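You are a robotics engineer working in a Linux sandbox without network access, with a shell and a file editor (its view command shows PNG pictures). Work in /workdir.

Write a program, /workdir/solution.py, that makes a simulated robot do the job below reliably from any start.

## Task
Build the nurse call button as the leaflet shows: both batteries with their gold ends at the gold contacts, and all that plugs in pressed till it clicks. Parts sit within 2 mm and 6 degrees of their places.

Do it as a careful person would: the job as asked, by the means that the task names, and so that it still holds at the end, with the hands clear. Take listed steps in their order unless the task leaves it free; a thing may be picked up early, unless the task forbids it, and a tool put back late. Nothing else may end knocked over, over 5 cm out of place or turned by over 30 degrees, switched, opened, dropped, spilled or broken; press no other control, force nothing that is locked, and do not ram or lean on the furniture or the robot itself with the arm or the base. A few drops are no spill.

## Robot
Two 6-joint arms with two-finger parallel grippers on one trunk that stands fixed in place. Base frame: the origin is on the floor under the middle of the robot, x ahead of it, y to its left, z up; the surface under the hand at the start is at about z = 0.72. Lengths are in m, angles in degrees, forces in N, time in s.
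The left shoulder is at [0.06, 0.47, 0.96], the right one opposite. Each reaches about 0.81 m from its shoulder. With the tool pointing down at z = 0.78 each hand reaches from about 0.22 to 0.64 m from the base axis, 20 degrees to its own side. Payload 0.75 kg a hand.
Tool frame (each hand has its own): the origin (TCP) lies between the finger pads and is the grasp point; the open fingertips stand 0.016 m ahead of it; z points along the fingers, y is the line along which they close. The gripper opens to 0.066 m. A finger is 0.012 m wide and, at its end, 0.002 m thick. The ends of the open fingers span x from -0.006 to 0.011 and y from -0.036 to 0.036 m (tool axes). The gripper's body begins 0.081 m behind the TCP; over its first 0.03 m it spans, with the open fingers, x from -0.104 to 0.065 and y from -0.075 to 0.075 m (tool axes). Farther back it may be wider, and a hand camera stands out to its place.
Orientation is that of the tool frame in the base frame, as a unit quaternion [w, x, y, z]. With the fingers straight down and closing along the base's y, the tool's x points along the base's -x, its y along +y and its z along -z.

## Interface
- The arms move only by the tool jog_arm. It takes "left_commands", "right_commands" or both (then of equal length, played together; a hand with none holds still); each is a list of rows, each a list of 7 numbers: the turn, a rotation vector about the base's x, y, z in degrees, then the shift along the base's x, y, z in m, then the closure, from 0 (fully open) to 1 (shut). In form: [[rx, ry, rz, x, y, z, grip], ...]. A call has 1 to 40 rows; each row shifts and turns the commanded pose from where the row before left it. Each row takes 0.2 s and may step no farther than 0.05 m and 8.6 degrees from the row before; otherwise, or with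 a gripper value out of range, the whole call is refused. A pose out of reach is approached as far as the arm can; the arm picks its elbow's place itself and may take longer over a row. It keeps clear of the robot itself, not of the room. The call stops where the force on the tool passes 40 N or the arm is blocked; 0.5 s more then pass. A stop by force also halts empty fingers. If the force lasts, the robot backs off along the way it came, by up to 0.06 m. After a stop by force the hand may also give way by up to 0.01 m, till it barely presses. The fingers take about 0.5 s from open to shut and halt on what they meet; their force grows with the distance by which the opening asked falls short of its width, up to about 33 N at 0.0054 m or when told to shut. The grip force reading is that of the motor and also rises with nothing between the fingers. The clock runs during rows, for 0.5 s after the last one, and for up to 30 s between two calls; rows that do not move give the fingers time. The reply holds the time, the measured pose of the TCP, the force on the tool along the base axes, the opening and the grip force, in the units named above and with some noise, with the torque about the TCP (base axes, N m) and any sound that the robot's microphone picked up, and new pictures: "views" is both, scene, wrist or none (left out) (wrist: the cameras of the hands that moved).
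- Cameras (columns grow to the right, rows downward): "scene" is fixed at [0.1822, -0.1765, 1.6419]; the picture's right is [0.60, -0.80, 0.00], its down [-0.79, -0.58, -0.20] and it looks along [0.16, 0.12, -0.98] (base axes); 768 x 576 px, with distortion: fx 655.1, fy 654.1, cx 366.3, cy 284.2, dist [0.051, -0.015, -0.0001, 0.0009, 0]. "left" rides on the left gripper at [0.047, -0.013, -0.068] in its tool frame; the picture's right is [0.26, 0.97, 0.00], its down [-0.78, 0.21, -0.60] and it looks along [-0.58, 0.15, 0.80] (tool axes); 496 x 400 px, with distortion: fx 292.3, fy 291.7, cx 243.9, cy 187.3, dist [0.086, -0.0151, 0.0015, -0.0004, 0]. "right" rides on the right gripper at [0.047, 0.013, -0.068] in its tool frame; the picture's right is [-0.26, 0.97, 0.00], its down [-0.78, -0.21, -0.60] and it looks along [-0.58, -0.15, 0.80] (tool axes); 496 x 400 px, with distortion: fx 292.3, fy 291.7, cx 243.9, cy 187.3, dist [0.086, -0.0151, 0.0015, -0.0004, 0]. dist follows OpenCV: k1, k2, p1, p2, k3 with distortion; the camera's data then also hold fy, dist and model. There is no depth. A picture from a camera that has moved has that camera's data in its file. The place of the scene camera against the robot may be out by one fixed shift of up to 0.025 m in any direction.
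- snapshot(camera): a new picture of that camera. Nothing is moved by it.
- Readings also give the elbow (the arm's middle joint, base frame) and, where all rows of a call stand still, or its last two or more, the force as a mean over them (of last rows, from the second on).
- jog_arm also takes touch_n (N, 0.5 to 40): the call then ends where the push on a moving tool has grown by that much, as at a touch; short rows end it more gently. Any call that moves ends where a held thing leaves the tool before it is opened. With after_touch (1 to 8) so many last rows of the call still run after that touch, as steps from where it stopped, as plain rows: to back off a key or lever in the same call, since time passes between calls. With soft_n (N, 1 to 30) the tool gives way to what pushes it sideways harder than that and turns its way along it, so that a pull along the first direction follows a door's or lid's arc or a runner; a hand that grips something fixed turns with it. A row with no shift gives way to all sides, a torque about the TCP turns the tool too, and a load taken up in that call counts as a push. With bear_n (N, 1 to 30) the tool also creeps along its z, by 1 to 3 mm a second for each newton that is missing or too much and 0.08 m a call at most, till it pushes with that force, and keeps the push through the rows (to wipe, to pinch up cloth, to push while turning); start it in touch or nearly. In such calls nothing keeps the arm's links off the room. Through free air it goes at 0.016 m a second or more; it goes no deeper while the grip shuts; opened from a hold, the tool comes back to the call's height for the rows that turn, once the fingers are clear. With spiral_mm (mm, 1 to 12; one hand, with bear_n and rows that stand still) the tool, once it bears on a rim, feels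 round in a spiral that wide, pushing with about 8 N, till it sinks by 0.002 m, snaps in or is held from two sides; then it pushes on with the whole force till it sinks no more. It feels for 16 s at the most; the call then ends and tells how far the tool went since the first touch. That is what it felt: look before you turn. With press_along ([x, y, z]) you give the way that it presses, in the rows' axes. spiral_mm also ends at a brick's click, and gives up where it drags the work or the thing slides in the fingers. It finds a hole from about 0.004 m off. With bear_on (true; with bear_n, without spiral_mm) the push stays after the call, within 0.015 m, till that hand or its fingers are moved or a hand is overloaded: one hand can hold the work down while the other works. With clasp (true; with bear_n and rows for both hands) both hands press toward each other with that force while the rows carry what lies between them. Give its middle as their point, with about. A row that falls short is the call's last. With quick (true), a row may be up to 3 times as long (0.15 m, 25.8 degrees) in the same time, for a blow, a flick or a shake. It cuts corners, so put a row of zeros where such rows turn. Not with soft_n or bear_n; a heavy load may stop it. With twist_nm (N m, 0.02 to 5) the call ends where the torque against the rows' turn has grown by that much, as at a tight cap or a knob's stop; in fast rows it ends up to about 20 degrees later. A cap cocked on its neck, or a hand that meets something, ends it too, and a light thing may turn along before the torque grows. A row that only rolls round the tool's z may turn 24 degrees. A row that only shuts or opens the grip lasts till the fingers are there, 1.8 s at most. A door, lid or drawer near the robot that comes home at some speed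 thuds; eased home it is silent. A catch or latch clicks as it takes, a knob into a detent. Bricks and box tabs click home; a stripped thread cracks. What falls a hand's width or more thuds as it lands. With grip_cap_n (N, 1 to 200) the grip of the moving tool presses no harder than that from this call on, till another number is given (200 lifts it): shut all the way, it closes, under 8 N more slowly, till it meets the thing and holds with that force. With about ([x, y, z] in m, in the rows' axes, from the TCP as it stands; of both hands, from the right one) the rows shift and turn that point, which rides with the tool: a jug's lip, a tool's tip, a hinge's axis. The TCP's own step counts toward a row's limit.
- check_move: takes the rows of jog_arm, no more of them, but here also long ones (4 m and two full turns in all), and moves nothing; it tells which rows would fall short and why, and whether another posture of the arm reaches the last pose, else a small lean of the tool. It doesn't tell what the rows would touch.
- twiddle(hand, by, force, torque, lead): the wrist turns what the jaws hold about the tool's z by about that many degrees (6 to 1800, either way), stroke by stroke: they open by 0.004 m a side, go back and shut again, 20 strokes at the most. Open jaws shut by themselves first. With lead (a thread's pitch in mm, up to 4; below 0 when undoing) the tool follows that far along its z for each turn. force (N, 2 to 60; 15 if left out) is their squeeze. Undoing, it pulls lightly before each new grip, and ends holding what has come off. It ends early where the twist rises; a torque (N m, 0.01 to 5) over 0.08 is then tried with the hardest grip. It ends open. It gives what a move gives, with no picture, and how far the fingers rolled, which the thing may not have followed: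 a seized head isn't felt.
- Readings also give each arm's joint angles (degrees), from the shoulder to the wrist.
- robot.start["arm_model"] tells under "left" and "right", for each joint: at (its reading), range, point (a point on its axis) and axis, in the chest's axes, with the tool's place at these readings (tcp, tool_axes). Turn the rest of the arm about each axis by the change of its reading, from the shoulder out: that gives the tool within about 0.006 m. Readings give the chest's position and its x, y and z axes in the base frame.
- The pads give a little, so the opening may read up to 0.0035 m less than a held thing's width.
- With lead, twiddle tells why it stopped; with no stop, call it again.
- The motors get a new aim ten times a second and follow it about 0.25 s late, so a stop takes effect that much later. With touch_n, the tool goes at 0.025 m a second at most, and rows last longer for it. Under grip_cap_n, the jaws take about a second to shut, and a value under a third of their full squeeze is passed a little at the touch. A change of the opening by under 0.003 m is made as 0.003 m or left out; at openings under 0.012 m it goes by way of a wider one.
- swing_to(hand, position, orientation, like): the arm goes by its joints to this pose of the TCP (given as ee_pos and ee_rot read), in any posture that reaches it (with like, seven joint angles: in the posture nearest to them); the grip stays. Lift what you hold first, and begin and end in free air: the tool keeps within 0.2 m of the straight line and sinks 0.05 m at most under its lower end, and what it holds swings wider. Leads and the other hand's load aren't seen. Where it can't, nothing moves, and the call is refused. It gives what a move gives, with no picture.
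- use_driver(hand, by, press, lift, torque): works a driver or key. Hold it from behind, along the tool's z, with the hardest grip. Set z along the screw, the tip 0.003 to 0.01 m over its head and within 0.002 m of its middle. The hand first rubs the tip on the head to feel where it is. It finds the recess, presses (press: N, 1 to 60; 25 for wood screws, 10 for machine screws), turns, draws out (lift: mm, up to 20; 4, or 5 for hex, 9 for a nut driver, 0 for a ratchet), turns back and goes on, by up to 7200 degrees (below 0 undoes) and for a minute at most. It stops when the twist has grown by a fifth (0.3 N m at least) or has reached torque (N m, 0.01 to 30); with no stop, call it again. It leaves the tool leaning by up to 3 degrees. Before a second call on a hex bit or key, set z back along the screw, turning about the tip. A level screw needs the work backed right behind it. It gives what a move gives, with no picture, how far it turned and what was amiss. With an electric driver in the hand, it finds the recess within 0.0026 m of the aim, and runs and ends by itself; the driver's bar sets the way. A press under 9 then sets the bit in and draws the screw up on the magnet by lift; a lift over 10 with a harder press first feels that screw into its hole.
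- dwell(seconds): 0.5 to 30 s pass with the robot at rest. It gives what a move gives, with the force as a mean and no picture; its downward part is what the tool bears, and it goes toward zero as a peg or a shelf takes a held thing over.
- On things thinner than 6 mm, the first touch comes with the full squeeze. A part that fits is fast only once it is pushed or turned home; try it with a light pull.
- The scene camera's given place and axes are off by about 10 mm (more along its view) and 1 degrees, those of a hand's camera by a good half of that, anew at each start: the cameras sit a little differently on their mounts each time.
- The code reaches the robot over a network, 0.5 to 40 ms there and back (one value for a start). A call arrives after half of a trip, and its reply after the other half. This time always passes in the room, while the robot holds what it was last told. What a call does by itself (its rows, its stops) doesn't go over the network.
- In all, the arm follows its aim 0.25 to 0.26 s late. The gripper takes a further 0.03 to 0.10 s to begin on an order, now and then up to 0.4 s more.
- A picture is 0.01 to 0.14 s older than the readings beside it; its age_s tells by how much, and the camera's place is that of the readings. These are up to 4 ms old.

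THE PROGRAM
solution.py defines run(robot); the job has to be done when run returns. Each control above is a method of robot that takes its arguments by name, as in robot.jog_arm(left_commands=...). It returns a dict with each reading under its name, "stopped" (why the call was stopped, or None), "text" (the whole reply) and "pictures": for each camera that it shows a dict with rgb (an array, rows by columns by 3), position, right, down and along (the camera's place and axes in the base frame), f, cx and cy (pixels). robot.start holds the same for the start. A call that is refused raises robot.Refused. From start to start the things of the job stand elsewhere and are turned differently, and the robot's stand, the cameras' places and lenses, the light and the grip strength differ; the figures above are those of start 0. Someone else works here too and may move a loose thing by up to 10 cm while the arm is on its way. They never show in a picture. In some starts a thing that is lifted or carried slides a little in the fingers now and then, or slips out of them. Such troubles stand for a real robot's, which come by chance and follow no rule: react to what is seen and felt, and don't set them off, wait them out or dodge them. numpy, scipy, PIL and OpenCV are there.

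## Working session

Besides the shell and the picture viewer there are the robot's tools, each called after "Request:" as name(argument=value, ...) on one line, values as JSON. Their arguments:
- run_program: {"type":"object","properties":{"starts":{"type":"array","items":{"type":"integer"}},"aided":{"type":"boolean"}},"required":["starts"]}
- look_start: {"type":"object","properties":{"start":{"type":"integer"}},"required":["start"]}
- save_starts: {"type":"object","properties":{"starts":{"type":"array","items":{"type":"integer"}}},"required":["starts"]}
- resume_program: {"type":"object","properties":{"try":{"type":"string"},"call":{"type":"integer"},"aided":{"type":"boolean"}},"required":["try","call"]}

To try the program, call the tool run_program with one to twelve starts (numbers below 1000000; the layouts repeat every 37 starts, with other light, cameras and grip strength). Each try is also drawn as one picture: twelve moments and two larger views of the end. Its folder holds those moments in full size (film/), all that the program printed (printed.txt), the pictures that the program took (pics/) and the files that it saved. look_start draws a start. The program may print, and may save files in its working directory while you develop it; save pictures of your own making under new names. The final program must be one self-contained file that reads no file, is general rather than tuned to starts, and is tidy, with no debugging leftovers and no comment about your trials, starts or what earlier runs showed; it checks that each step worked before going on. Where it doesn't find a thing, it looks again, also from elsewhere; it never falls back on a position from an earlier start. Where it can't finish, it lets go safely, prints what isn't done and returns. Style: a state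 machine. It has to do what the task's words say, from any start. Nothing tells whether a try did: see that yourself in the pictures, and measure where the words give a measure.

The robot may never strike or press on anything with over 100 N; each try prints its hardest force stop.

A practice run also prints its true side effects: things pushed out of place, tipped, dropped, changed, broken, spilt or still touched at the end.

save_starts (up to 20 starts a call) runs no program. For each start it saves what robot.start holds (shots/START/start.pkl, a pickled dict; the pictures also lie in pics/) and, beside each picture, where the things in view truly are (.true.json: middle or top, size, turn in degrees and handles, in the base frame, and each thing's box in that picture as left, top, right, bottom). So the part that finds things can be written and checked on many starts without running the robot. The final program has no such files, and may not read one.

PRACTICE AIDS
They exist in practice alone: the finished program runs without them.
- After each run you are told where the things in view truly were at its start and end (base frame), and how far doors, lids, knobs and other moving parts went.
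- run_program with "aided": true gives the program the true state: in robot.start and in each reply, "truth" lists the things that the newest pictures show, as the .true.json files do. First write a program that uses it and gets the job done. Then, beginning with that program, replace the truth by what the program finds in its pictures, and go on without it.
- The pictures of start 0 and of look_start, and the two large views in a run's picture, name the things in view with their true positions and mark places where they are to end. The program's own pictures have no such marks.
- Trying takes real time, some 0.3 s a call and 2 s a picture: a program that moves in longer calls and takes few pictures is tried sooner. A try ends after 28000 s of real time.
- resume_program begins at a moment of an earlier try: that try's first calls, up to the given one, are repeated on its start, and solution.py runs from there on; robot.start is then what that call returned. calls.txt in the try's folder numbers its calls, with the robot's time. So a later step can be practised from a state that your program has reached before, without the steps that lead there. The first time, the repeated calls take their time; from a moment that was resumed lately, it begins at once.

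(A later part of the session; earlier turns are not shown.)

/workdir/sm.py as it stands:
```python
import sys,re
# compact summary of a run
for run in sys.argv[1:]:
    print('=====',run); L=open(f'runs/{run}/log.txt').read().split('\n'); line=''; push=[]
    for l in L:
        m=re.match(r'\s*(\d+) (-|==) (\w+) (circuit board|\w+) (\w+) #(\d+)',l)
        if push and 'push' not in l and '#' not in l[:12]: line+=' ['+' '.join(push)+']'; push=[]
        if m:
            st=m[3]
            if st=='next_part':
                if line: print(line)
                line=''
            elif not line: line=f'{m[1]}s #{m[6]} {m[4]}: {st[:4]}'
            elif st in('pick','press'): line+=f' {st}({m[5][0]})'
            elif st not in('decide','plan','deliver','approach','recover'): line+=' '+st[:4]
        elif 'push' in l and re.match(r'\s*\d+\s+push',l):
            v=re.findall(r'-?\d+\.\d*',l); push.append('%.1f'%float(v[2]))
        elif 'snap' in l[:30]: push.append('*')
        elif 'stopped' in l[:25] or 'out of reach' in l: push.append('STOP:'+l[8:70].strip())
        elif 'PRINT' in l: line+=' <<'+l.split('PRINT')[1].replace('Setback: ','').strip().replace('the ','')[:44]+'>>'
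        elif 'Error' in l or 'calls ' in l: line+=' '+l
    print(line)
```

```bash
cd /workdir && python sm.py 029_start1 029_start7 029_start25 029_start32 | cut -c1-1500
```

```text
===== 029_start1
0s #0 None: get_ find surv
115s #19 circuit board: exam pick(l) set_ <<circuit board cannot be brought down there.>> set_ <<circuit board cannot be brought down there.>> set_ [STOP:#60 stopped in row 2 (left hand): the held thing left the tool] <<part slipped out of left hand.>>
261s #61 circuit board: exam pick(r) inse [5.3 0.1 -1.2] chec
338s #102 buzzer: sear exam pick(r) inse [0.1 -2.9 -2.9 * -5.7 -4.8] chec
417s #139 circuit board: insp
422s #141 lamp: exam pick(l) set_ [-0.3 -3.8] exam pick(r) inse [3.6 1.6 0.9 * -2.0 -1.7] chec
535s #202 circuit board: insp
540s #204 radio: sear exam <<radio is not where it was.>>
588s #217 radio: sear exam pick(r) set_ [-0.2 -0.4] exam <<radio is not where it was.>>
726s #261 radio: sear exam <<radio is not where it was.>>
768s #270 radio: sear exam <<radio is not where it was.>>
822s #281 radio: sear exam <<radio is not where it was.>>
871s #294 radio: sear exam <<radio is not where it was.>>
922s #305 radio: sear exam <<radio is not where it was.>>
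968s #316 radio: sear exam <<radio is not where it was.>>
1010s #328 radio: sear exam <<radio is not where it was.>>
1046s #336 radio: sear exam <<radio is not where it was.>>
1106s #349 radio: sear exam <<radio is not where it was.>>
1149s #362 radio: sear exam <<radio is not where it was.>>
1194s #375 radio: sear exam <<radio is not where it was.>>
1234s #384 radio: exam <<radio is not where it was.>>
1257s #391 radio: sear exam <<radio is not where it was.>>
1304s #399 radio: sear exam <<radio is not where it was.>> fini <<Not done: radio, switch, battery, battery, c>> 1375 calls 414 pics 140 real 2076 cpu 577 setbacks 19
===== 029_start7
0s #0 None: get_ find surv
104s #19 circuit board: exam pick(l) inse [7.0 1.8 -0.1] chec
182s #57 buzzer: exam pick(l) inse [2.0 1.0 -1.7 * -4.7 -4.5] chec
248s #93 circuit board: insp
250s #95 lamp: sear exam pick(l) set_ [0.1 0.1] exam pick(l) inse [0.1 -1.0 -2.7 * -6.0 -5.8] chec
398s #168 circuit board: insp
400s #170 radio: exam pick(l) set_ [0.8 0.7] exam pick(r) inse [2.4 1.0 -0.2 -1.0 -2.0 -1.9] chec insp press(r) [8.8 5.3 5.0 4.3 4.2 3.9 3.3 3.3 3.9] chec insp press(r) [9.9 5.0 4.9 4.7 4.4 4.3 4.3 4.2 4.6] chec insp press(r) [7.4 5.5 5.1 5.0 4.9 4.7 4.7 4.4 5.7] chec insp press(r) [6.4 3.0 2.3 2.0 -1.0 STOP:#328 stopped in row 4 (right hand): the force on the tool pass 1.5] chec insp pick(l) put_ set_ [STOP:#355 stopped in row 6 (left hand): the held thing left the too] <<part slipped out of left hand.>>
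709s #356 radio: exam pick(l) set_ [0.2 -0.0] exam pick(l) inse [0.6 0.0 -0.2 -0.5 -0.9 -1.1] inse [2.2 1.7 1.2 0.5 -0.2 -1.1] inse <<radio cannot be lined up with its place.>> inse [2.3 1.8 0.7 0.4 0.4 0.2] inse [1.0 0.7 -0.1 -0.1 -0.3 -0.6] inse [1.3 1.0 1.0 1.1 0.9] <<radio does not go in.>> set_ [2.1 1.9] exam pick(l) inse [1.0 0.8 0.8 0.5 0.3] inse [2.6 2.5 2.4 1.7 1.6 1.2] inse [1.2 0.4 -1.1 -1.2 -1.4 -1.3] inse [2.3 1.9 1.8 1.9 1.6] inse <<radio cannot be lined up with its place.>> set_ [1.5 1.5] exam pick(l) inse <<radio cannot be lined up with its place.>> inse [2.9 3.4 1.7 0.1 0.0 -1.6] inse <<radio cannot be lined up with its place.>> inse [2.3 -0.9 -2.2 -2.1 -2.1 -2.3] inse <<radio cannot be lined up with its place.>> inse <<radio cannot be lined up with its place.>> set_ [2.2 2.1] exam pick(l) inse <<radio cannot be lined up with its place.>> inse <<radio cannot be lined up with its place.>> inse [1.0 0.4 -0.9 -1.0 -1.2 -1.6] inse <<radio cannot be lined up with its place.>> inse <<radio cannot be lined up with its place.>> fini put_ set_ [0.6 0.8] <<Not done: radio, switch, battery, battery, c>> 1377 calls 859 pics 169 real 2254 cpu 236 setbacks 12
===== 029_start25
0s #0 None: get_ find surv
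112s #19 circuit board: exam pick(l) inse [6.8 3.9 0.3] chec
192s #58 buzzer: exam pick(l) inse [0.1 -0.4 -1.1 -3.2 * -6.5 -6.4] chec
271s #99 circuit board: insp
273s #101 lamp: exam pick(l) inse [1.8 1.6 1.5 1.1 -3.4 -3.6] chec insp press(l) [7.0 4.4 1.5 * -1.3 -1.2] chec insp exam <<lamp is not where it was.>>
405s #172 lamp: sear exam <<lamp is not where it was.>>
457s #181 lamp: sear exam <<lamp is not where it was.>>
515s #189 lamp: sear exam <<lamp is not where it was.>>
575s #200 lamp: sear exam <<lamp is not where it was.>>
619s #209 lamp: sear exam <<lamp is not where it was.>>
677s #219 lamp: sear exam <<lamp is not where it was.>>
748s #230 lamp: sear exam pick(l) [STOP:#254 stopped in row 7 (left hand): the held thing left the too] <<part slipped out of left hand.>>
839s #255 lamp: exam pick(l) inse [0.2 -0.5 -2.2 -5.2 -5.5 -5.2] chec insp press(l) [1.1 0.3 0.4 0.3 0.2 0.2 0.0 -0.1 0.7] chec insp press(l) [0.8 0.6 0.1 0.1 -0.1 -0.2 -0.1 -0.1 0.5] chec press(l) [0.9 -1.6 -2.2 -2.4 -2.4 -2.7 -2.9 -3.0 STOP:#359 stopped in row 3 (left hand): the held thing left the too] <<part slipped out of left hand.>>
1010s #360 lamp: exam pick(l) inse [5.5 4.9 4.5 4.3 4.0 4.1] inse [2.9 2.6 2.4 2.3 2.1] inse [2.0 1.2 1.2 0.9 1.5] inse <<lamp cannot be lined up with its place.>> inse [-0.1 -2.3 -2.5 -2.7 -2.8 -2.7] inse [-0.0 -3.3 -3.6 -3.7 -3.7 -3.4] chec insp press(l) [1.7 -1.7 -2.3 -2.5 -2.6 -2.6 -2.7 -2.9 -1.5] chec insp press(l) [3.1 1.5 1.1 0.8 0.7 0.4 0.3 0.2 1.0] chec insp press(l) [2.0 1.0 0.9 0.8 0.7 0.6 0.2 0.2 2.3] chec insp press(l) [1.7 1.6 1.3 1.2 1.1 1.1 0.8 0.9 2.7] chec insp pick(l) inse [-1.2 -6.0 -7.4 -7.3] inse [0.6 -1.0 -1.3 -1.4 -1.3] inse [1.5 0.3 -0.1 -0.3 -4.0 -4.0] inse [1.2 -6.2 -9.0 -9.0] inse [0.6 -4.2 -8.2 -8.2] inse [0.7 -3.0 -8.7 -8.8] <<lamp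 does not go in.>> set_ [5.5 5.6] exam pick(l) inse [2.3 1.8 1.5 1.3 1.5] inse [1.9 1.4 1.2 1.1 1.7] inse [2.4 2.3 2.0 1.7 1.6 2.6] inse [2.0 -0.3 -0.8 -0.9 -1.2 -0.9] inse [2.4 2.0 1.4 1.2 1.1 1.4] inse [1.4 0.8 0.2 -0.0 0.0 0.4] <<lamp does not go in.>> set_ [5.4 5.5] exam pick(l) inse [1.4 1.2 0.9 0.8 1.0] inse [2.4 1.0 1.0 1.0 1.2] inse [3.4 2.9 2.7 2.6 2.8] inse [3.5 3.5 3.3 3.2 3.4] inse [3.8 3.7 3.5 3.3 3.7] inse [3.9 3.9 3.9 3.9 4.3] <<lamp does not go in.>> set_ <<lamp cannot be brought down there.>> set_ [7.4 7.5] exam pick(l) <<fingers do not get round lamp.>> fini <<Not done: lamp, radio, switch, battery, batt>> 1768 calls 926 pics 197 real 2641 cpu 495 setbacks 15
===== 029_start32
0s #0 None: get_ find surv
99s #19 circuit board: exam pick(l) inse [0.1 -0.1 0.0] chec
181s #62 buzzer: exam pick(l) inse [1.0 0.4 -1.0 -2.0 * -4.3 -3.8] chec
252s #104 circuit board: insp
254s #106 lamp: exam pick(l) inse <<lamp cannot be lined up with its place.>> inse <<lamp cannot be lined up with its place.>> inse [-0.5 -2.7 -3.5 -5.0 -5.5 -5.3] inse [1.7 1.8 1.5 0.0 -0.6 0.2] inse <<lamp cannot be lined up with its place.>> put_ set_ [0.2 0.5] exam pick(l) inse [3.4 3.5 3.4 -3.8 -4.7 -3.9] inse put_ set_ [-3.8 -3.9] exam pick(l) inse [3.0 3.1 2.8 -1.0 -4.7 -3.7] inse put_ set_ [1.2 1.3] exam pick(l) inse [2.6 0.2 -3.0 -4.2 -4.2 -4.4] inse put_ set_ [0.1 -4.5] exam pick(l) inse [2.7 2.6 2.2 2.0 1.6 1.4] inse [1.1 -0.2 -1.4 -2.5 -3.4 -4.1] inse [-2.4 -5.6 * -7.5 -7.0] chec
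690s #412 circuit board: insp <<no hand can take circuit board as it lies.>>
696s #416 circuit board: exam <<no hand can take circuit board as it lies.>>
717s #423 circuit board: exam <<no hand can take circuit board as it lies.>>
751s #431 circuit board: exam <<no hand can take circuit board as it lies.>>
787s #439 circuit board: exam <<no hand can take circuit board as it lies.>>
823s #447 circuit board: exam <<no hand can take circuit board as it lies.>>
861s #456 circuit board: exam <<no hand can take circuit board as it lies.>>
904s #465 circuit board: exam <<no hand can take circuit board as it lies.>>
935s #473 circuit board: exam <<no hand can take circuit board as it lies.>>
970s #481 circuit board: exam <<no hand can take circuit board as it lies.>>
1007s #489 circuit board: exam <<no hand can take circuit board as it lies.>>
1040s #497 circuit board: exam <<no hand can take circuit board as it lies.>>
1075s #505 circuit board: exam <<no hand can take circuit board as it lies.>>
1113s #513 circuit board: exam <<no hand can take circuit board as it lies.>>
1149s #521 circuit board: exam <<no hand can take circuit board as it lies.>>
1186s #529 circuit board: exam <<no hand can take circuit board as it lies.>>
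1223s #537 circuit board: exam <<no hand can take circuit board as it lies.>> fini <<Not done: circuit board, radio, switch, batt>> 1269 calls 546 pics 136 real 1896 cpu 287 setbacks 20
```

```bash
cd /workdir && sed -n '/ examine lamp/,/ inspect circuit/p' runs/029_start32/log.txt | cut -c1-170 | grep -v "work board" | head -120
```

```text
 254 - examine lamp left #106 cpu 103   
 257    v28 back ok 73/73 s0.7 [ 0.1 -0.1 -0.2] [ 0. -0. -0.]
 257    v28 circuit board ok 110/144 s1.3 [-0.1 -0.2  0.2] [-0.1 -0.8  0.2]
 257     id64 lamp [28] merit 1.30 odd 0.00 sure 1 U[-109.4   12.6    6.9] tilt 0 yaw 90 | err [ 0.6 -0.4 -0.1] tilt 0 yaw -115 1.3s
 257    v28 lamp ok 38/50 s0.3 [-0. -0. -0.] [-0.2  0.1 -0. ]
 257 - decide lamp left #108 cpu 105 U[-109.4   12.6    6.9] tilt 1 yaw 90 | err [ 0.6 -0.4 -0.1] tilt 0 yaw -115 [ 47.1 -12.2   1.1  -0. ] 
 257 - plan lamp left #108 cpu 105   
 257    plan lw13:27>27 cost 7.9 0.8s
 257 - pick lamp left #108 cpu 106   
 261    v29 back ok 83/83 s0.2 [ 0.  0. -0.] [ 0. -0.  0.]
 261    v29 circuit board ok 145/189 s3.4 [0.7 0.2 1.1] [ 0.2  0.2 -0.1]
 261    v29 lamp ok 39/48 s0.9 [-0.3  0.3  0.1] [ 0.4 -0.1 -0. ]
 263    v30 back ok 39/39 s0.7 [-0.1 -0.1 -0.2] [ 0.  -0.1 -0. ]
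 263    v30 circuit board ok 82/121 s3.2 [0.5 0.3 1. ] [ 0.3  0.1 -0.2]
 263    v30 lamp ok 59/63 s0.3 [-0.1 -0.1 -0.1] [ 0. -0. -0.]
 267    settle [ 3.1 -1.7  0.3] -> [ 0.9 -0.4  1.2] [0.4 0.6 0.2] 4
 273    settle [2.  0.7 0.6] -> [ 0.4 -0.5  0.4] [-0.1 -0.   0.2] 5
 277 - deliver lamp left #124 cpu 106 U[-118.8   14.6   32.5] tilt 1 yaw -105 | err [ 0.2 -1.4 -0.5] tilt 0 yaw -116  [-1.   0.  -0.8] [-0.1 -0.2 -0. ]
 277    v31 back ok 40/40 s1.2 [-0.4 -0.3 -0. ] [-0.  0. -0.]
 277    v31 circuit board ok 85/118 s3.1 [0.6 0.4 0.7] [ 0.1  0.1 -0.2]
 277    v31 lamp ok 34/42 s1.4 [ 0.7 -0.3 -0.7] [-0.1 -1.2  0. ]
 277    plan held>26 cost 5.4 0.3s
 277 - approach lamp left #125 cpu 107   [-0.6  0.3 -0.1] [0.2 1.  0.1]
 280    v32 back ok 216/227 s0.7 [ 0.1 -0.2  0.2] [-0.1 -0.   0. ]
 280    v32 circuit board ok 197/243 s1.2 [-0.2 -0.1 -0.1] [ 0.2  0.  -0.1]
 280    v32 lamp ok 23/40 s1.6 [ 0.2 -0.1 -1.7] [ 0.1 -0.   0.1]
 280 - insert lamp left #127 cpu 107   [-1.2  0.3  1.5] [0.3 1.  0.1]
 282    v33 back ok 82/82 s0.5 [-0.1 -0.1 -0.2] [ 0. -0. -0.]
 282    v33 circuit board ok 174/261 s1.9 [-0.  -0.3  0.2] [ 0.1  0.1 -0.2]
 282    v33 lamp ok 28/42 s0.8 [-0.2  0.   0.6] [ 0.  -0.1  0. ]
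 290    settle [-0.9 -5.4 -1.5] -> [ 3.6 -2.2  4.9] [-0.1 -0.1  0.2] 8
 290 PRINT Setback: the lamp cannot be lined up with its place.
 290 - recover lamp left #137 cpu 108   [-1.1  0.4  0.9] [0.4 1.1 0.1]
 291 - deliver lamp left #138 cpu 108 U[-67.   -5.4  34.5] tilt 1 yaw -120 | err [ 1.  -0.4 -1.5] tilt 2 yaw -131  [-1.1  0.4  0.9] [0.4 1.1 0.1]
 291    v34 back ok 92/102 s0.9 [0.3 0.1 0. ] [ 0.  -0.   0.1]
 291    v34 circuit board ok 220/271 s1.5 [-0.2 -0.3  0.1] [-0.  0.  0.]
 291    v34 lamp ok 24/42 s0.7 [ 0.1 -0.  -0.7] [0.1 0.1 0. ]
 291    plan held>26 cost 4.5 0.1s
 291 - approach lamp left #139 cpu 108   [-1.3  0.4  1.5] [0.4 0.9 0.1]
 293    v35 back ok 187/202 s0.6 [ 0.1 -0.1  0.2] [-0.1 -0.  -0. ]
 293    v35 circuit board ok 204/257 s0.7 [-0.1 -0.1  0. ] [ 0.1  0.  -0.1]
 293    v35 lamp ok 27/42 s0.6 [-0.   0.  -0.5] [0.  0.2 0. ]
 293 - insert lamp left #141 cpu 108   [-1.5  0.4  1.9] [0.3 0.7 0. ]
 295    v36 back ok 76/81 s0.8 [-0.1  0.2 -0.2] [ 0.   0.  -0.1]
 295    v36 circuit board ok 225/288 s1.5 [-0.1 -0.2  0.1] [-0.  -0.  -0.1]
 295    v36 lamp ok 31/42 s1.9 [-0.1 -0.1  1.5] [-0.1 -0.6  0.2]
 303    settle [ 3.4 -1.6 -0.7] -> [ 2.5 -1.2  3. ] [0.3 0.3 0.2] 8
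 303 PRINT Setback: the lamp cannot be lined up with its place.
 303 - recover lamp left #151 cpu 109   [-1.   0.5  0.6] [ 0.5  1.3 -0.1]
 304 - deliver lamp left #152 cpu 109 U[-69.   -5.6  34.6] tilt 1 yaw -120 | err [ 1.  -0.6 -1.4] tilt 2 yaw -131  [-1.   0.5  0.6] [ 0.5  1.3 -0.1]
 304    v37 back ok 85/95 s0.3 [-0.1  0.   0. ] [-0.  0. -0.]
 304    v37 circuit board ok 223/278 s1.4 [-0.2 -0.2  0.2] [-0.1 -0.  -0. ]
 304    v37 lamp ok 26/44 s0.6 [ 0.1  0.1 -0.2] [0.1 0.2 0. ]
 304    plan held>25 cost 4.8 0.1s
 304 - approach lamp left #153 cpu 109   [-1.   0.4  0.8] [ 0.5  1.1 -0.1]
 306    v38 back ok 213/223 s0.9 [ 0.3 -0.2  0.2] [-0.1 -0.1  0.1]
 306    v38 circuit board ok 190/245 s1.1 [-0.   0.1 -0.1] [ 0.2  0.  -0. ]
 306    v38 lamp ok 25/44 s0.5 [ 0.   0.  -0.3] [0.1 0.2 0. ]
 306 - insert lamp left #155 cpu 110   [-1.1  0.4  1.1] [ 0.5  0.8 -0.1]
 308    v39 back ok 94/103 s1.7 [0.3 0.3 0. ] [ 0.1 -0.  -0. ]
 308    v39 circuit board ok 197/276 s1.0 [ 0.1 -0.1  0. ] [ 0.1 -0.  -0.1]
 308    v39 lamp ok 35/44 s0.9 [-0.1  0.1  0.9] [0.  0.1 0. ]
 316    settle [ 1.9 -1.2 -3.5] -> [1.7 0.  1.9] [0.6 0.2 0.3] 8
 317      push 4 [-1.7  0.2 -0.5] [ 0.1  0.  -0.1] F [-7.3  8.   4.4] gap 12.0
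 318      push 8 [-1.6 -0.  -2.7] [ 0.  -0.4 -0.1] F [ 8.  -5.5  4.5] gap 12.0
 319      push 12 [-2.9  1.1 -3.5] [-0.2  0.1  0.1] F [0.9 1.8 7.8] gap 12.0
 321      push 16 [-3.9  1.2 -5. ] [-0.3  0.3  0. ] F [ 14.1 -13.4   9.6] gap 11.8
 322      push 19 [-4.1  1.3 -5.5] [0.1 0.4 0. ] F [ 2.8 -0.3 14.1] gap 11.8
 324      push None [-3.9  1.4 -5.3] [0.1 0.4 0. ] F [10.7 -9.4  1.5] gap 11.8
 324    v40 back ok 71/72 s0.4 [ 0.  -0.1 -0.2] [ 0. -0.  0.]
 324    v40 circuit board ok 203/277 s0.5 [-0.1 -0.2 -0. ] [ 0.1 -0.1 -0.1]
 324    v40 lamp ok 24/43 s3.2 [ 0.5 -0.1  3.1] [0.1 0.3 0.1]
 324 - insert lamp left #173 cpu 110   [ 0.9  0.1 -2.3] [ 0.5  0.5 -0.2]
 326    v41 back ok 72/74 s0.7 [0.2 0.  0.1] [ 0. -0.  0.]
 326    v41 circuit board ok 206/274 s1.8 [ 0.2 -0.4  0.2] [-0.1 -0.1 -0. ]
 326    v41 lamp ok 28/43 s1.9 [0.1 0.2 1.8] [-0.1  0.   0. ]
 334    settle [ 1.7 -2.4 -1.9] -> [ 1.7 -1.2  0.1] [-0.2  0.1  0.3] 8
 335      push 4 [-0.5  0.   1.7] [-0.5 -0.6 -0.5] F [ 1.5 -2.9  6.6] gap 11.8
 336      push 8 [-1.6  1.1  1.8] [-0.  -0.   0.1] F [-4.8  4.2  8.2] gap 11.8
 338      push 12 [-2.3  1.2  1.5] [0.1 0.4 0.3] F [ 4.  -2.3  7.4] gap 11.8
 339      push 16 [-2.5  1.5  0. ] [0.1 0.4 0.3] F [ 8.1 -5.4 12.8] gap 11.8
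 340      push 19 [-3.1  1.7 -0.6] [0.2 0.5 0.3] F [-1.2  1.2 17.1] gap 11.8
 343      push None [-3.4  2.   0.2] [ 0.5  0.9 -0.3] F [-4.3  2.2  0.9] gap 11.8
 343    v42 back ok 68/69 s0.5 [-0.4  0.2  0.1] [ 0. -0. -0.]
 343    v42 circuit board ok 192/254 s0.9 [-0.6  0.4  0.1] [ 0.  -0.1  0.1]
 343    v42 lamp BAD 17/43 s1.4 [-0.6  0.4 -0.5] [-0.1 -0.1 -0. ]
 343    v42 lamp BAD 38/55 s6.5 [ 3.  -1.4  2.4] [-11.2 -15.3  -2.4]
 343 - insert lamp left #191 cpu 112   [ 1.7 -0.1 -3.9] [ 0.5  0.5 -0.3]
 345    v43 back ok 75/76 s2.7 [0.7 0.  0.1] [-0.  -0.1 -0.2]
 345    v43 circuit board BAD 40/279 s2.8 [-0.7 -0.2 -0.2] [-0.   0.1 -0.1]
 345    v43 lamp BAD 33/54 s7.4 [ 2.9 -0.6 10.2] [-12.4 -15.4  -4.7]
 345    v43 lamp ok 35/54 s5.8 [ 3.1 -1.5  3.6] [-12.3 -20.   -0.5]
 345 PRINT Setback: the lamp cannot be lined up with its place.
 345 - recover lamp left #193 cpu 112   [ 4.7 -0.5 -6.3] [-0.2 23.9 -0.4]
 347 - deliver lamp left #194 cpu 112 U[-67.2  -4.2  46.2] tilt 22 yaw -121 | err [0.8 1.8 5.2] tilt 34 yaw -125  [ 4.7 -0.5 -6.3] [-0.2 23.9 -0.4]
 347    v44 back ok 98/109 s1.0 [ 0.1 -0.1 -0.1] [-0.1 -0.  -0.1]
 347    v44 circuit board BAD 41/265 s2.3 [ 0.6 -0.1  0.2] [-0.  -0.1  0. ]
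 347    v44 lamp ok 32/46 s2.4 [-0.   0.4  2.8] [ 0.3 -0.   0.6]
 347    plan -- 1.1s
 347 - put_away lamp left #195 cpu 114   [ 5.7 -0.7 -8.9] [ 0.4 23.8 -0.7]
 347 - set_down lamp left #195 cpu 115   [ 5.7 -0.7 -8.9] [ 0.4 23.8 -0.7]
 356    v45 back ok 43/43 s0.6 [ 0.2 -0.2  0.3] [ 0.  -0.1 -0.1]
 356    v45 circuit board BAD 23/49 s3.5 [-0.7 -0.1 -0.7] [ 0.  -0.  -0.1]
 356    v45 lamp ok 33/49 s1.1 [ 0.2 -0.2 -1. ] [-0.   0.   0.1]
 359    settle [ 4.3 -2.8 -5.9] -> [ 1.3 -1.4  1.8] [ 0.3  0.2 -0.2] 3
 360      push 2 [-0.5  0.7  0.2] [-0.4 -0.3  0.2] F [-0.6  1.9  9. ] gap 11.8
 362      push None [-0.7  0.9  0.5] [ 0.1  0.1 -0.2] F [ 7.3 -7.   2.2] gap 11.8
 371 - examine lamp left #205 cpu 115   
 375     id65 lamp [46] merit 1.53 odd 0.25 sure 0 U[-128.7 -123.8    4.7] tilt 9 yaw 180 | err [ 1.3 -0.8 -2.3] tilt 0 yaw 26 1.1s
 386    v48 back ok 20/20 s0.8 [-0.2 -0.4  0.2] [ 0. -0. -0.]
 386     id66 lamp [46, 47, 48] merit 1.34 odd 0.00 sure 1 U[-129.2 -122.5    7. ] tilt 1 yaw 89 | err [0.8 0.5 0. ] tilt 0 yaw 26 4.1s
 386    v48 lamp ok 50/56 s0.3 [-0.  0.  0.] [-0.2  0.   0.1]
 386     id67 switch [46] none 0.0s
 386     id68 switch [46] none 0.0s
 386     id69 switch [46] merit -0.07 odd 0.00 sure 0 U[ -72.6 -133.9   19.7] tilt 4 yaw 82 | err [117.4 -83.9  12.7] tilt 0 yaw 0 1.3s
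 386     id70 radio [46] none 0.0s
 386     id71 radio [46] merit 0.17 odd 0.00 sure 0 U[ -67.5 -121.2   35.1] tilt 3 yaw 120 | err [103.5  83.8  38.1] tilt 90 yaw 91 1.0s
 386     id72 radio [46] none 0.0s
 386 - decide lamp left #211 cpu 124 U[-129.2 -122.5    7.1] tilt 1 yaw 89 | err [0.8 0.5 0.1] tilt 0 yaw 26 [138.2 -14.    1.6   0. ] 
 386 - plan lamp left #211 cpu 124   
```

```bash
cd /workdir && cat tl.py t26.py; python tl.py 029_start32 "circuit board" back | head -30
```

```text
import pickle,sys,numpy as np
run=sys.argv[1]; S,I=pickle.load(open(f'runs/{run}/shots.pkl','rb'))
for name in sys.argv[2:]:
    last=None; print(name,end=': ')
    for n,s in enumerate(S):
        t=s['truth'].get(name); b=s['truth'].get('back')
        if not t or not b: continue
        b=b[0]; a=np.radians(b['yaw']); R=np.array([[np.cos(a),np.sin(a),0],[-np.sin(a),np.cos(a),0],[0,0,1]])
        v=[(*(R@(np.array(x['centre'])-(*b['centre'][:2],.729))*1000).round().astype(int).tolist(),'t%d'%x['tilt'],'y%d'%((x['yaw']-b['yaw']+180)%360-180)) for x in t]
        if v!=last: print(f"v{n}#{s['call']}",*[' '.join(map(str,x)) for x in v],end=' | ')
        last=v
    print()
from har import *
# crops of a part (believed pose drawn) over given views of a run:  run part n n n ...
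run,name=sys.argv[1:3]; S,I=load(run); ims=[]
NM=[t.name for t in job_things()]; i=NM.index(name.rstrip('2').replace('_',' '))+name.endswith('2')
for n in map(int,sys.argv[3:]):
    job,sc=scene_for(run,S[n]); v=view_for(run,job,n); p=sc.things[i]
    c=sc.centre(p) if i in S[n]['poses'] else true_place(S[n],sc,p.name)[0][0]
    ims.append(label(crop(v,c,p.radius*1.2+.012,250,((p.solids,sc.pose(p)),[(v.fingers,v.tool)]) if i in S[n]['poses'] else None),f'v{n}'))
sheet(ims,6)
circuit board: v2#8 -185 35 12 t0 y0 | v13#41 -184 36 38 t1 y2 | v14#43 -25 -5 43 t0 y0 | v15#45 -29 -2 21 t0 y-1 | v16#58 -29 0 14 t0 y0 | v17#62 -30 -1 14 t0 y0 | v26#104 -30 0 14 t0 y0 | v40#173 -29 0 14 t0 y0 | v41#175 -28 0 14 t0 y0 | v42#191 -29 0 14 t1 y0 | v43#193 -29 1 20 t17 y0 | v44#195 -28 3 19 t16 y0 | v53#228 -26 5 19 t18 y0 | v54#237 -26 4 19 t17 y0 | v55#239 -26 3 19 t16 y0 | v63#283 -25 1 19 t16 y0 | v64#285 -25 1 19 t15 y0 | v72#328 -27 -2 18 t15 y0 | v73#330 -27 -3 18 t15 y0 | v81#376 -31 -9 16 t15 y-6 | v82#378 -30 -9 16 t15 y-6 | v83#394 -31 -12 15 t14 y-9 | v84#396 -30 -7 29 t7 y-8 | v85#412 -31 -7 14 t0 y-8 | 
back: v2#8 0 0 10 t0 y0 | v42#191 0 0 10 t1 y0 | v43#193 0 0 10 t0 y0 | 
```

```bash
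cd /workdir && python tl.py 029_start25 "circuit board" lamp | cut -c1-900; sed -n '/ pick lamp/,/ search lamp/p' runs/029_start25/log.txt | cut -c1-170 | grep -v "work board" | head -90 | tail -66
```

```text
circuit board: v2#8 -185 35 12 t0 y0 | v13#40 -184 35 43 t0 y0 | v14#42 -32 -1 47 t1 y0 | v15#44 -30 -1 23 t1 y0 | v16#54 -30 0 14 t0 y0 | v26#99 -29 1 14 t0 y0 | v34#138 -29 -1 14 t0 y0 | v35#142 -28 0 14 t0 y0 | v40#159 -29 -22 13 t14 y-23 | v79#259 -32 -25 12 t12 y-30 | v84#276 -36 -25 41 t11 y-31 | v85#278 -49 -33 41 t4 y-63 | v86#280 -45 -33 20 t5 y-63 | v87#296 -42 -31 14 t1 y-60 | v88#300 -45 -35 12 t11 y-58 | v91#320 -44 -34 12 t10 y-58 | v94#344 -44 -34 12 t11 y-58 | v96#364 -42 -34 12 t10 y-57 | v101#383 -41 -34 43 t10 y-56 | v102#385 -42 -35 38 t9 y-53 | v103#387 -42 -35 12 t9 y-53 | v104#402 -40 -36 12 t10 y-55 | v105#404 -44 -37 15 t8 y-56 | v106#412 -41 -37 12 t11 y-56 | v107#414 -44 -35 14 t8 y-57 | v108#426 -42 -36 12 t9 y-57 | v109#428 -45 -39 15 t7 y-59 | v110#430 -46 -39 27 t7 y-58 | v111#432 -90 -23 51 t18 y-147 | v112#434 -90 -22 28 t18 y-148 | v113#446 -94 -23 20 t1
lamp: v2#8 -170 -117 7 t0 y-176 | v31#120 -171 -117 37 t1 y-177 | v32#122 -69 1 52 t0 y-131 | v33#124 -65 0 32 t1 y-131 | v34#138 -67 1 21 t30 y-134 | v35#142 -64 0 23 t5 y-137 | v40#159 -62 -9 21 t14 y-160 | v79#259 -62 -8 21 t12 y-166 | v84#276 -66 -8 49 t12 y-166 | v85#278 -65 -1 48 t5 y162 | v86#280 -62 -2 27 t5 y162 | v87#296 -60 -1 19 t1 y164 | v88#300 -62 -4 17 t11 y165 | v91#320 -62 -4 17 t10 y166 | v94#344 -62 -4 17 t11 y166 | v96#364 -61 -4 17 t10 y166 | v101#383 -60 -5 49 t10 y167 | v102#385 -62 -8 48 t9 y170 | v103#387 -62 -7 22 t9 y171 | v104#402 -59 -7 17 t8 y170 | v105#404 -63 -6 21 t7 y169 | v106#412 -61 -7 17 t8 y171 | v107#414 -62 -6 20 t6 y169 | v108#426 -60 -6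 17 t8 y170 | v109#428 -62 -8 20 t6 y168 | v110#430 -64 -8 33 t7 y168 | v111#432 -59 -6 55 t17 y78 | v112#434 -59 -4 31 t18 y78 | v113#446 -63 -5 20 t19 y77 | v114#448 -59 -4 31 t20 y77 | v115#460 -58 -3 20 t19 y
 338    v34 circuit board ok 107/122 s1.1 [-0.3 -0.4 -0. ] [-0.1 -0.  -0.3]
 338    v34 lamp ok 22/34 s5.2 [ 1.5 -2.4  1.5] [-0.1 -0.  -0. ]
 343 - check lamp left #140 cpu 123   
 344    v35 back ok 408/417 s0.9 [ 0.3 -0.1  0.2] [-0.  -0.1  0.1]
 344    v35 circuit board ok 209/226 s1.3 [ 0.1 -0.3  0. ] [-0.  -0.   0.2]
 344    v35 lamp ok 44/58 s1.3 [ 0.  -0.2  1.9] [-2.5  0.1 -0. ]
 344 - inspect lamp left #142 cpu 124   
 350    v36 back ok 273/290 s0.8 [ 0.3 -0.2  0.2] [-0.1 -0.1  0. ]
 350    v36 circuit board ok 179/243 s0.6 [-0.1  0.  -0.1] [0.  0.1 0. ]
 350    v36 lamp ok 29/45 s1.8 [0.4 0.3 1. ] [-2.7 -3.9 -0. ]
 352    v37 back ok 299/310 s1.0 [ 0.1 -0.2  0.1] [-0.1 -0.1  0.1]
 352    v37 circuit board ok 198/225 s0.7 [-0.1  0.1  0. ] [0.  0.1 0.1]
 352    v37 lamp ok 30/45 s2.0 [-0.8  0.3  0.8] [-2.5  3.2 -0. ]
 358    v38 back ok 200/204 s0.9 [-0.3  0.1  0.1] [-0.   0.1  0. ]
 358    v38 circuit board ok 182/201 s1.4 [-0.  -0.3  0.1] [ 0.1 -0.1  0.1]
 358    v38 lamp ok 58/67 s1.2 [-0.2 -0.  -1.5] [-2.6 -0.7 -0. ]
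 358 - decide lamp left #148 cpu 125 U[-64.2  -0.2  22.5] tilt 2 yaw -0 | err [-0.6 -0.2 -0.5] tilt 5 yaw -137 [ 0.4  3.6  2.7 -0. ] 
 358 - press lamp left #148 cpu 125   
 363    v39 back ok 72/72 s1.0 [ 0.2 -0.2 -0.1] [-0.  -0.  -0.1]
 363    v39 circuit board ok 233/234 s1.4 [ 0.1  0.2 -0.1] [-0.2  0.3  0.1]
 364    settle [  1.3  -2.6 -11.4] -> [0.1 0.1 1.4] [-0.1  0.4 -0.1] 1
 365      push 5 [ 1.8 -2.   7. ] [-0.6 -0.9  0.2] F [-4.8  5.2  8.3] gap 7.1
 366      push 10 [-3.8  2.2  4.4] [0.5 1.1 0.2] F [-6.6  6.1  7.1] gap 7.5
 368      push 15 [-0.8 -0.1  1.5] [-0.6  0.3  0.3] F [  9.2 -10.5  10.8] gap 8.3
 369    #155 None snap []
 369      push 19 [-1.2  0.3 -1.3] [-0.7  0.2  0.2] F [ 0.3 -2.  15.4] gap 7.8
 370      push 23 [-1.1  0.1 -1.2] [-0.8  0.1  0.2] F [ 4.  -4.4  1.3] gap 7.8
 372 - check lamp left #157 cpu 126   
 373    v40 back ok 78/88 s0.4 [-0.1 -0.2  0.1] [-0.   0.  -0.1]
 373    v40 circuit board BAD 8/256 s0.1 [-0.1  0.1 -0. ] [0. 0. 0.]
 373    v40 lamp BAD 31/35 s7.8 [-4.3 -6.6 -2.1] [ 2.7 -2.   0.4]
 373 - inspect lamp left #159 cpu 126   
 376    v41 back ok 85/93 s0.4 [ 0.   0.3 -0.2] [ 0. -0.  0.]
 376    v41 circuit board BAD 17/204 s5.2 [-3.9  2.9 -0. ] [ 0.1  0.2 -0.1]
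 376    v41 lamp BAD 15/45 s3.6 [ 2.6 -2.8 -0.2] [0.9 0.7 0.1]
 378    v42 back ok 86/94 s1.0 [0.2 0.  0. ] [-0.  -0.  -0.1]
 378    v42 circuit board BAD 12/179 s2.4 [-1.8 -1.1  0.1] [-0.   0.1  0.1]
 378    v42 lamp BAD 15/45 s3.6 [ 2.7 -2.8 -0.2] [0.9 0.8 0.1]
 381    v43 back ok 71/83 s0.7 [ 0.3 -0.2  0.1] [-0.  -0.1 -0.1]
 381    v43 circuit board BAD 24/138 s2.8 [-2.   1.6  0.1] [ 0.1  0.1 -0.1]
 381    v43 lamp BAD 16/50 s2.2 [ 0.7 -1.9 -1.2] [ 0.7 -0.   0.1]
 381 - examine lamp left #165 cpu 128   
 384    v44 back ok 78/86 s0.1 [-0.  0. -0.] [ 0. -0. -0.]
 384    v44 circuit board BAD 20/175 s5.0 [-3.9  2.2  0.1] [0.1 0.1 0.1]
 384     id87 lamp [44] merit 0.36 odd 0.15 sure 0 U[-55.2  19.2  22. ] tilt 88 yaw 156 | err [ 6.3 28.4  1. ] tilt 14 yaw -160 1.3s
 390    v45 back ok 192/201 s1.7 [ 0.   0.4 -0. ] [-0.2  0.1  0.3]
 390    v45 circuit board BAD 7/253 s0.3 [ 0.1 -0.2  0. ] [ 0. -0. -0.]
 398    v46 back ok 72/91 s0.6 [ 0.1 -0.1 -0. ] [-0.  -0.1 -0. ]
 398    v46 circuit board BAD 13/167 s1.9 [-1.6 -0.3  0.2] [0.  0.1 0. ]
 398     id88 lamp [44, 45, 46] merit 0.22 odd 0.15 sure 0 U[-27.7  11.4   9.6] tilt 92 yaw 155 | err [ 33.9  20.6 -11.4] tilt 14 yaw -160 4.8s
 398     id89 lamp [44] none 0.0s
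 398     id90 switch [44] none 0.0s
 398     id91 switch [44] none 0.0s
 398     id92 switch [44] none 0.0s
 398     id93 radio [44] none 0.0s
 398     id94 radio [44] none 0.0s
 398     id95 radio [44] none 0.0s
 398 PRINT Setback: the lamp is not where it was.
 398 - recover lamp left #171 cpu 136   
 405 == next_part lamp left #172 cpu 136   
 405 - search lamp left #172 cpu 136   
 812 - pick lamp left #244 cpu 378   
 827    v77 back ok 308/351 s0.8 [ 0.3 -0.2  0.2] [ 0. -0. -0.]
 827    v77 circuit board BAD 12/263 s0.9 [-0.7 -0.3  0. ] [-0.  0. -0.]
 827    v77 lamp ok 28/41 s2.6 [ 2.7 -1.3  2.7] [-0.8  1.  -0.1]
 828    v78 back ok 230/264 s1.1 [0.1 0.3 0.2] [ 0.1 -0.   0. ]
```

```bash
cd /workdir && python tl.py 029_start7 radio | cut -c1-1300; grep -n "radio" runs/029_start7/log.txt | grep -E "id[0-9]+ radio.*merit (0\.[7-9]|1)|decide|deliver" | cut -c1-190 | head -24;  grep -E " plan [lrh]" runs/029_start7/log.txt | tr '\n' '|' | cut -c1-1200
```

```text
radio: v2#8 -238 -199 -3 t90 y102 | v16#53 -237 -199 -3 t90 y102 | v26#93 -237 -198 -3 t90 y102 | v44#168 -237 -199 -3 t90 y102 | v51#189 -241 -199 27 t90 y-60 | v52#191 128 -144 18 t99 y-113 | v53#201 129 -140 6 t90 y-118 | v58#222 132 -141 35 t90 y-30 | v59#224 12 -7 47 t8 y-1 | v60#226 12 -7 26 t7 y-1 | v61#242 11 -6 20 t11 y2 | v62#246 11 -5 22 t4 y1 | v65#268 11 -5 22 t8 y0 | v68#292 11 -6 22 t10 y-1 | v71#312 11 -5 22 t4 y1 | v74#332 1 -1 18 t90 y-105 | v78#354 -2 -7 49 t90 y-85 | v79#360 2 -50 6 t0 y-98 | v84#383 2 -49 37 t6 y-95 | v85#385 -209 -143 19 t0 y-74 | v86#394 -207 -145 6 t0 y-75 | v91#409 -207 -147 36 t1 y-75 | v92#412 12 -6 55 t9 y0 | v93#414 12 -6 33 t9 y0 | v94#430 10 -5 21 t11 y2 | v95#432 8 -8 26 t9 y-1 | v96#448 10 -6 21 t12 y1 | v97#450 10 -5 26 t11 y-1 | v98#460 9 -11 34 t12 y0 | v99#462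 7 -8 47 t11 y1 | v100#464 8 -6 24 t12 y1 | v101#479 10 -6 21 t13 y1 | v102#481 8 -6 25 t11 y0 | v103#496 10 -6 21 t12 y1 | v104#498 10 -7 25 t11 y-1 | v105#512 6 -6 24 t12 y1 | v106#514 1 -10 31 t11 y2 | v107#517 -209 -146 18 t8 y-165 | v108#527 -206 -147 6 t0 y-165 | v113#541 -209 -148 35 t1 y-164 | v114#544 7 -9 44 t8 y0 | v115#546 8 -8 25 t8 y1 | v116#560 9 -5 22 t11 y1 | v117#562 8 -9 24 t8 y0 | v118#578 9 -7 23 t12 y1 | v119#580 9 -5 25 t10 y0 | v120#595 10 -6 21 t1
19:  14     id10 radio [2] merit 1.17 odd 0.00 sure 0 U[-238.1 -198.6    2.5] tilt 5 yaw 128 | err [-0.1  0.4  5.5] tilt 90 yaw 102 1.5s
26:  35     id14 radio [3] merit 1.07 odd 0.00 sure 0 U[-235.6 -197.7    4.4] tilt 1 yaw 128 | err [2.4 1.3 7.4] tilt 90 yaw 102 1.5s
289: 406     id88 radio [46] merit 1.23 odd 0.00 sure 0 U[-238.5 -198.3   -0.3] tilt 0 yaw 127 | err [-1.5  0.7  2.7] tilt 90 yaw 102 1.0s
292: 418     id89 radio [46, 47, 48] merit 1.04 odd 0.00 sure 0 U[-238.1 -199.5   -2. ] tilt 91 yaw -84 | err [-1.1 -0.5  1. ] tilt 90 yaw 102 4.0s
297: 418 - decide radio left #176 cpu 146 U[-238.1 -199.6   -1.7] tilt 93 yaw -61 | err [-1.1 -0.6  1.3] tilt 90 yaw 102 [316.1 -18.6  94.9 -40.4] 
306: 446 - deliver radio left #188 cpu 149 U[-241.7 -199.1   27.7] tilt 93 yaw 116 | err [-0.7 -0.1  0.7] tilt 90 yaw -60  [2.8 0.  0.1] [-0.   0.3  0. ]
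317: 467     id93 radio [53] merit 1.39 odd 0.00 sure 1 U[ 128.4 -140.4    6.2] tilt 0 yaw -119 | err [-0.6 -0.4  0.2] tilt 90 yaw -118 1.0s
320: 489     id94 radio [53, 54, 55] merit 1.22 odd 0.00 sure 1 U[ 129.2 -140.5    6.9] tilt 90 yaw -53 | err [ 0.2 -0.5  0.9] tilt 90 yaw -118 3.4s
328: 489 - decide radio right #206 cpu 160 U[ 129.4 -140.4    7. ] tilt 90 yaw -71 | err [ 0.4 -0.4  1. ] tilt 90 yaw -118 [179.6 -10.1  93.7  48.2] 
339: 526 - deliver radio right #221 cpu 162 U[ 131.5 -141.2   35.7] tilt 90 yaw 79 | err [-0.5 -0.2  0.7] tilt 90 yaw -30  [-2.2 -0.   0.1] [-0.3  0.5  0. ]
375: 566 - decide radio right #248 cpu 166 U[11.3 -5.8 21.2] tilt 3 yaw 1 | err [ 0.3 -0.8 -0.8] tilt 4 yaw 1 [0.5 2.7 3.1 1. ] 
400: 592 - decide radio right #270 cpu 167 U[10.4 -5.9 21.1] tilt 5 yaw 0 | err [-0.6 -0.9 -0.9] tilt 8 yaw 0 [1.1 2.7 4.8 0.6] 
425: 620 - decide radio right #294 cpu 168 U[10.4 -5.9 20.7] tilt 5 yaw -0 | err [-0.6  0.1 -1.3] tilt 10 yaw -1 [ 1.3  2.3  5.4 -0.1] 
450: 645 - decide radio right #314 cpu 169 U[10.7 -5.6 21.1] tilt 3 yaw 1 | err [-0.3 -0.6 -0.9] tilt 4 yaw 1 [0.6 2.8 2.5 1.3] 
473: 672 - decide radio right #336 cpu 171 U[13.6 -5.1 25. ] tilt 6 yaw -0 | err [12.6 -4.1  7. ] tilt 90 yaw -105 [ 1.9  6.6  5.6 -0.3] 
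487: 705 - deliver radio left #353 cpu 174 U[ 9.9 -5.9 53.6] tilt 7 yaw -177 | err [11.9  1.1  4.6] tilt 90 yaw -85  [-2.  0.  1.] [-3.8 -0.4 -0. ]
503: 714     id101 radio [79] merit 0.81 odd 0.00 sure 1 U[  1.4 -49.5   6.2] tilt 0 yaw 82 | err [-0.6  0.5  0.2] tilt 0 yaw -98 1.1s
510: 724     id102 radio [79, 80, 81] merit 1.18 odd 0.00 sure 1 U[  1.4 -50.1   6.4] tilt 1 yaw 82 | err [-0.6 -0.1  0.4] tilt 0 yaw -98 3.2s
515: 724 - decide radio left #364 cpu 182 U[  1.4 -50.2   6.5] tilt 1 yaw 82 | err [-0.6 -0.2  0.5] tilt 0 yaw -98 [ 46.3 -11.5   1.4  81.8] 
529: 750 - deliver radio left #382 cpu 183 U[ -0.  -48.5  35.5] tilt 4 yaw 83 | err [-2.   0.5 -1.5] tilt 6 yaw -95  [0.4 0.  0.3] [-2.3 -0.1 -0. ]
543: 768     id106 radio [86] merit 1.36 odd 0.00 sure 1 U[-208.4 -144.     5.6] tilt 0 yaw 105 | err [-1.4  1.  -0.4] tilt 0 yaw -75 1.2s
546: 781     id107 radio [86, 87, 88] merit 1.23 odd 0.00 sure 1 U[-208.5 -144.2    6.6] tilt 1 yaw 105 | err [-1.5  0.8  0.6] tilt 0 yaw -75 2.8s
551: 781 - decide radio left #398 cpu 190 U[-208.5 -144.4    6.8] tilt 1 yaw 105 | err [-1.5  0.6  0.8] tilt 0 yaw -75 [260.4 -11.1   1.2 -74.9] 
561: 803 - deliver radio left #408 cpu 191 U[-208.7 -146.2   34.8] tilt 1 yaw 105 | err [-1.7  0.8 -1.2] tilt 1 yaw -75  [-0.8  0.   0.3] [ 0.2  0.1 -0. ]
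 138    plan lw7:27>27 cost 5.4 1.5s| 161    plan held>28 cost 1.0 0.4s| 196    plan lw16:27>27 cost 7.9 0.7s| 218    plan held>27 cost 5.5 0.3s| 305 - plan lamp left #110 cpu 129   | 305    plan lw13:33>39~24 lw13:18>18 cost 21.4 2.1s| 327    plan held>39~24 lw13:18>18 cost 17.9 1.9s| 352 - plan lamp left #132 cpu 137   | 352    plan lw13:18>18 cost 6.1 0.6s| 372    plan held>17 cost 5.0 0.1s| 418 - plan radio left #176 cpu 146   | 418    plan lw20:30>39~12t90 rw20:45>46t8 cost 58.6 3.1s| 446    plan held>39~12t90 rw20:45>46t8 cost 54.3 2.0s| 489 - plan radio right #206 cpu 160   | 489    plan rw20:45>46t8 cost 38.1 1.5s| 526    plan held>47t8 cost 37.5 1.6s| 672 - plan radio right #336 cpu 171   | 672    plan lw20:41~9>45 lw12:36>37t8 cost 41.9 2.4s| 724 - plan radio left #364 cpu 182   | 724    plan lw12:36~5>37t8 cost 28.0 0.6s| 750    plan held>36 lw12:36>36t8 cost 30.3 0.4s| 781 - plan radio left #398 cpu 190   | 781    plan lw12:36>36t8 cost 28.3 0.6s| 803    plan held>36t8 cost 19.8 0.5s| 864    plan held>36t8 cost 20.2 0.5s| 916    plan held>36 lw12:36>36t8 cost 34.3 1.9s| 956 - plan radio left #531 cpu 205   | 956    plan lw12:36>36t8 cost 29.3 0.8s| 978    plan held>36t8
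```

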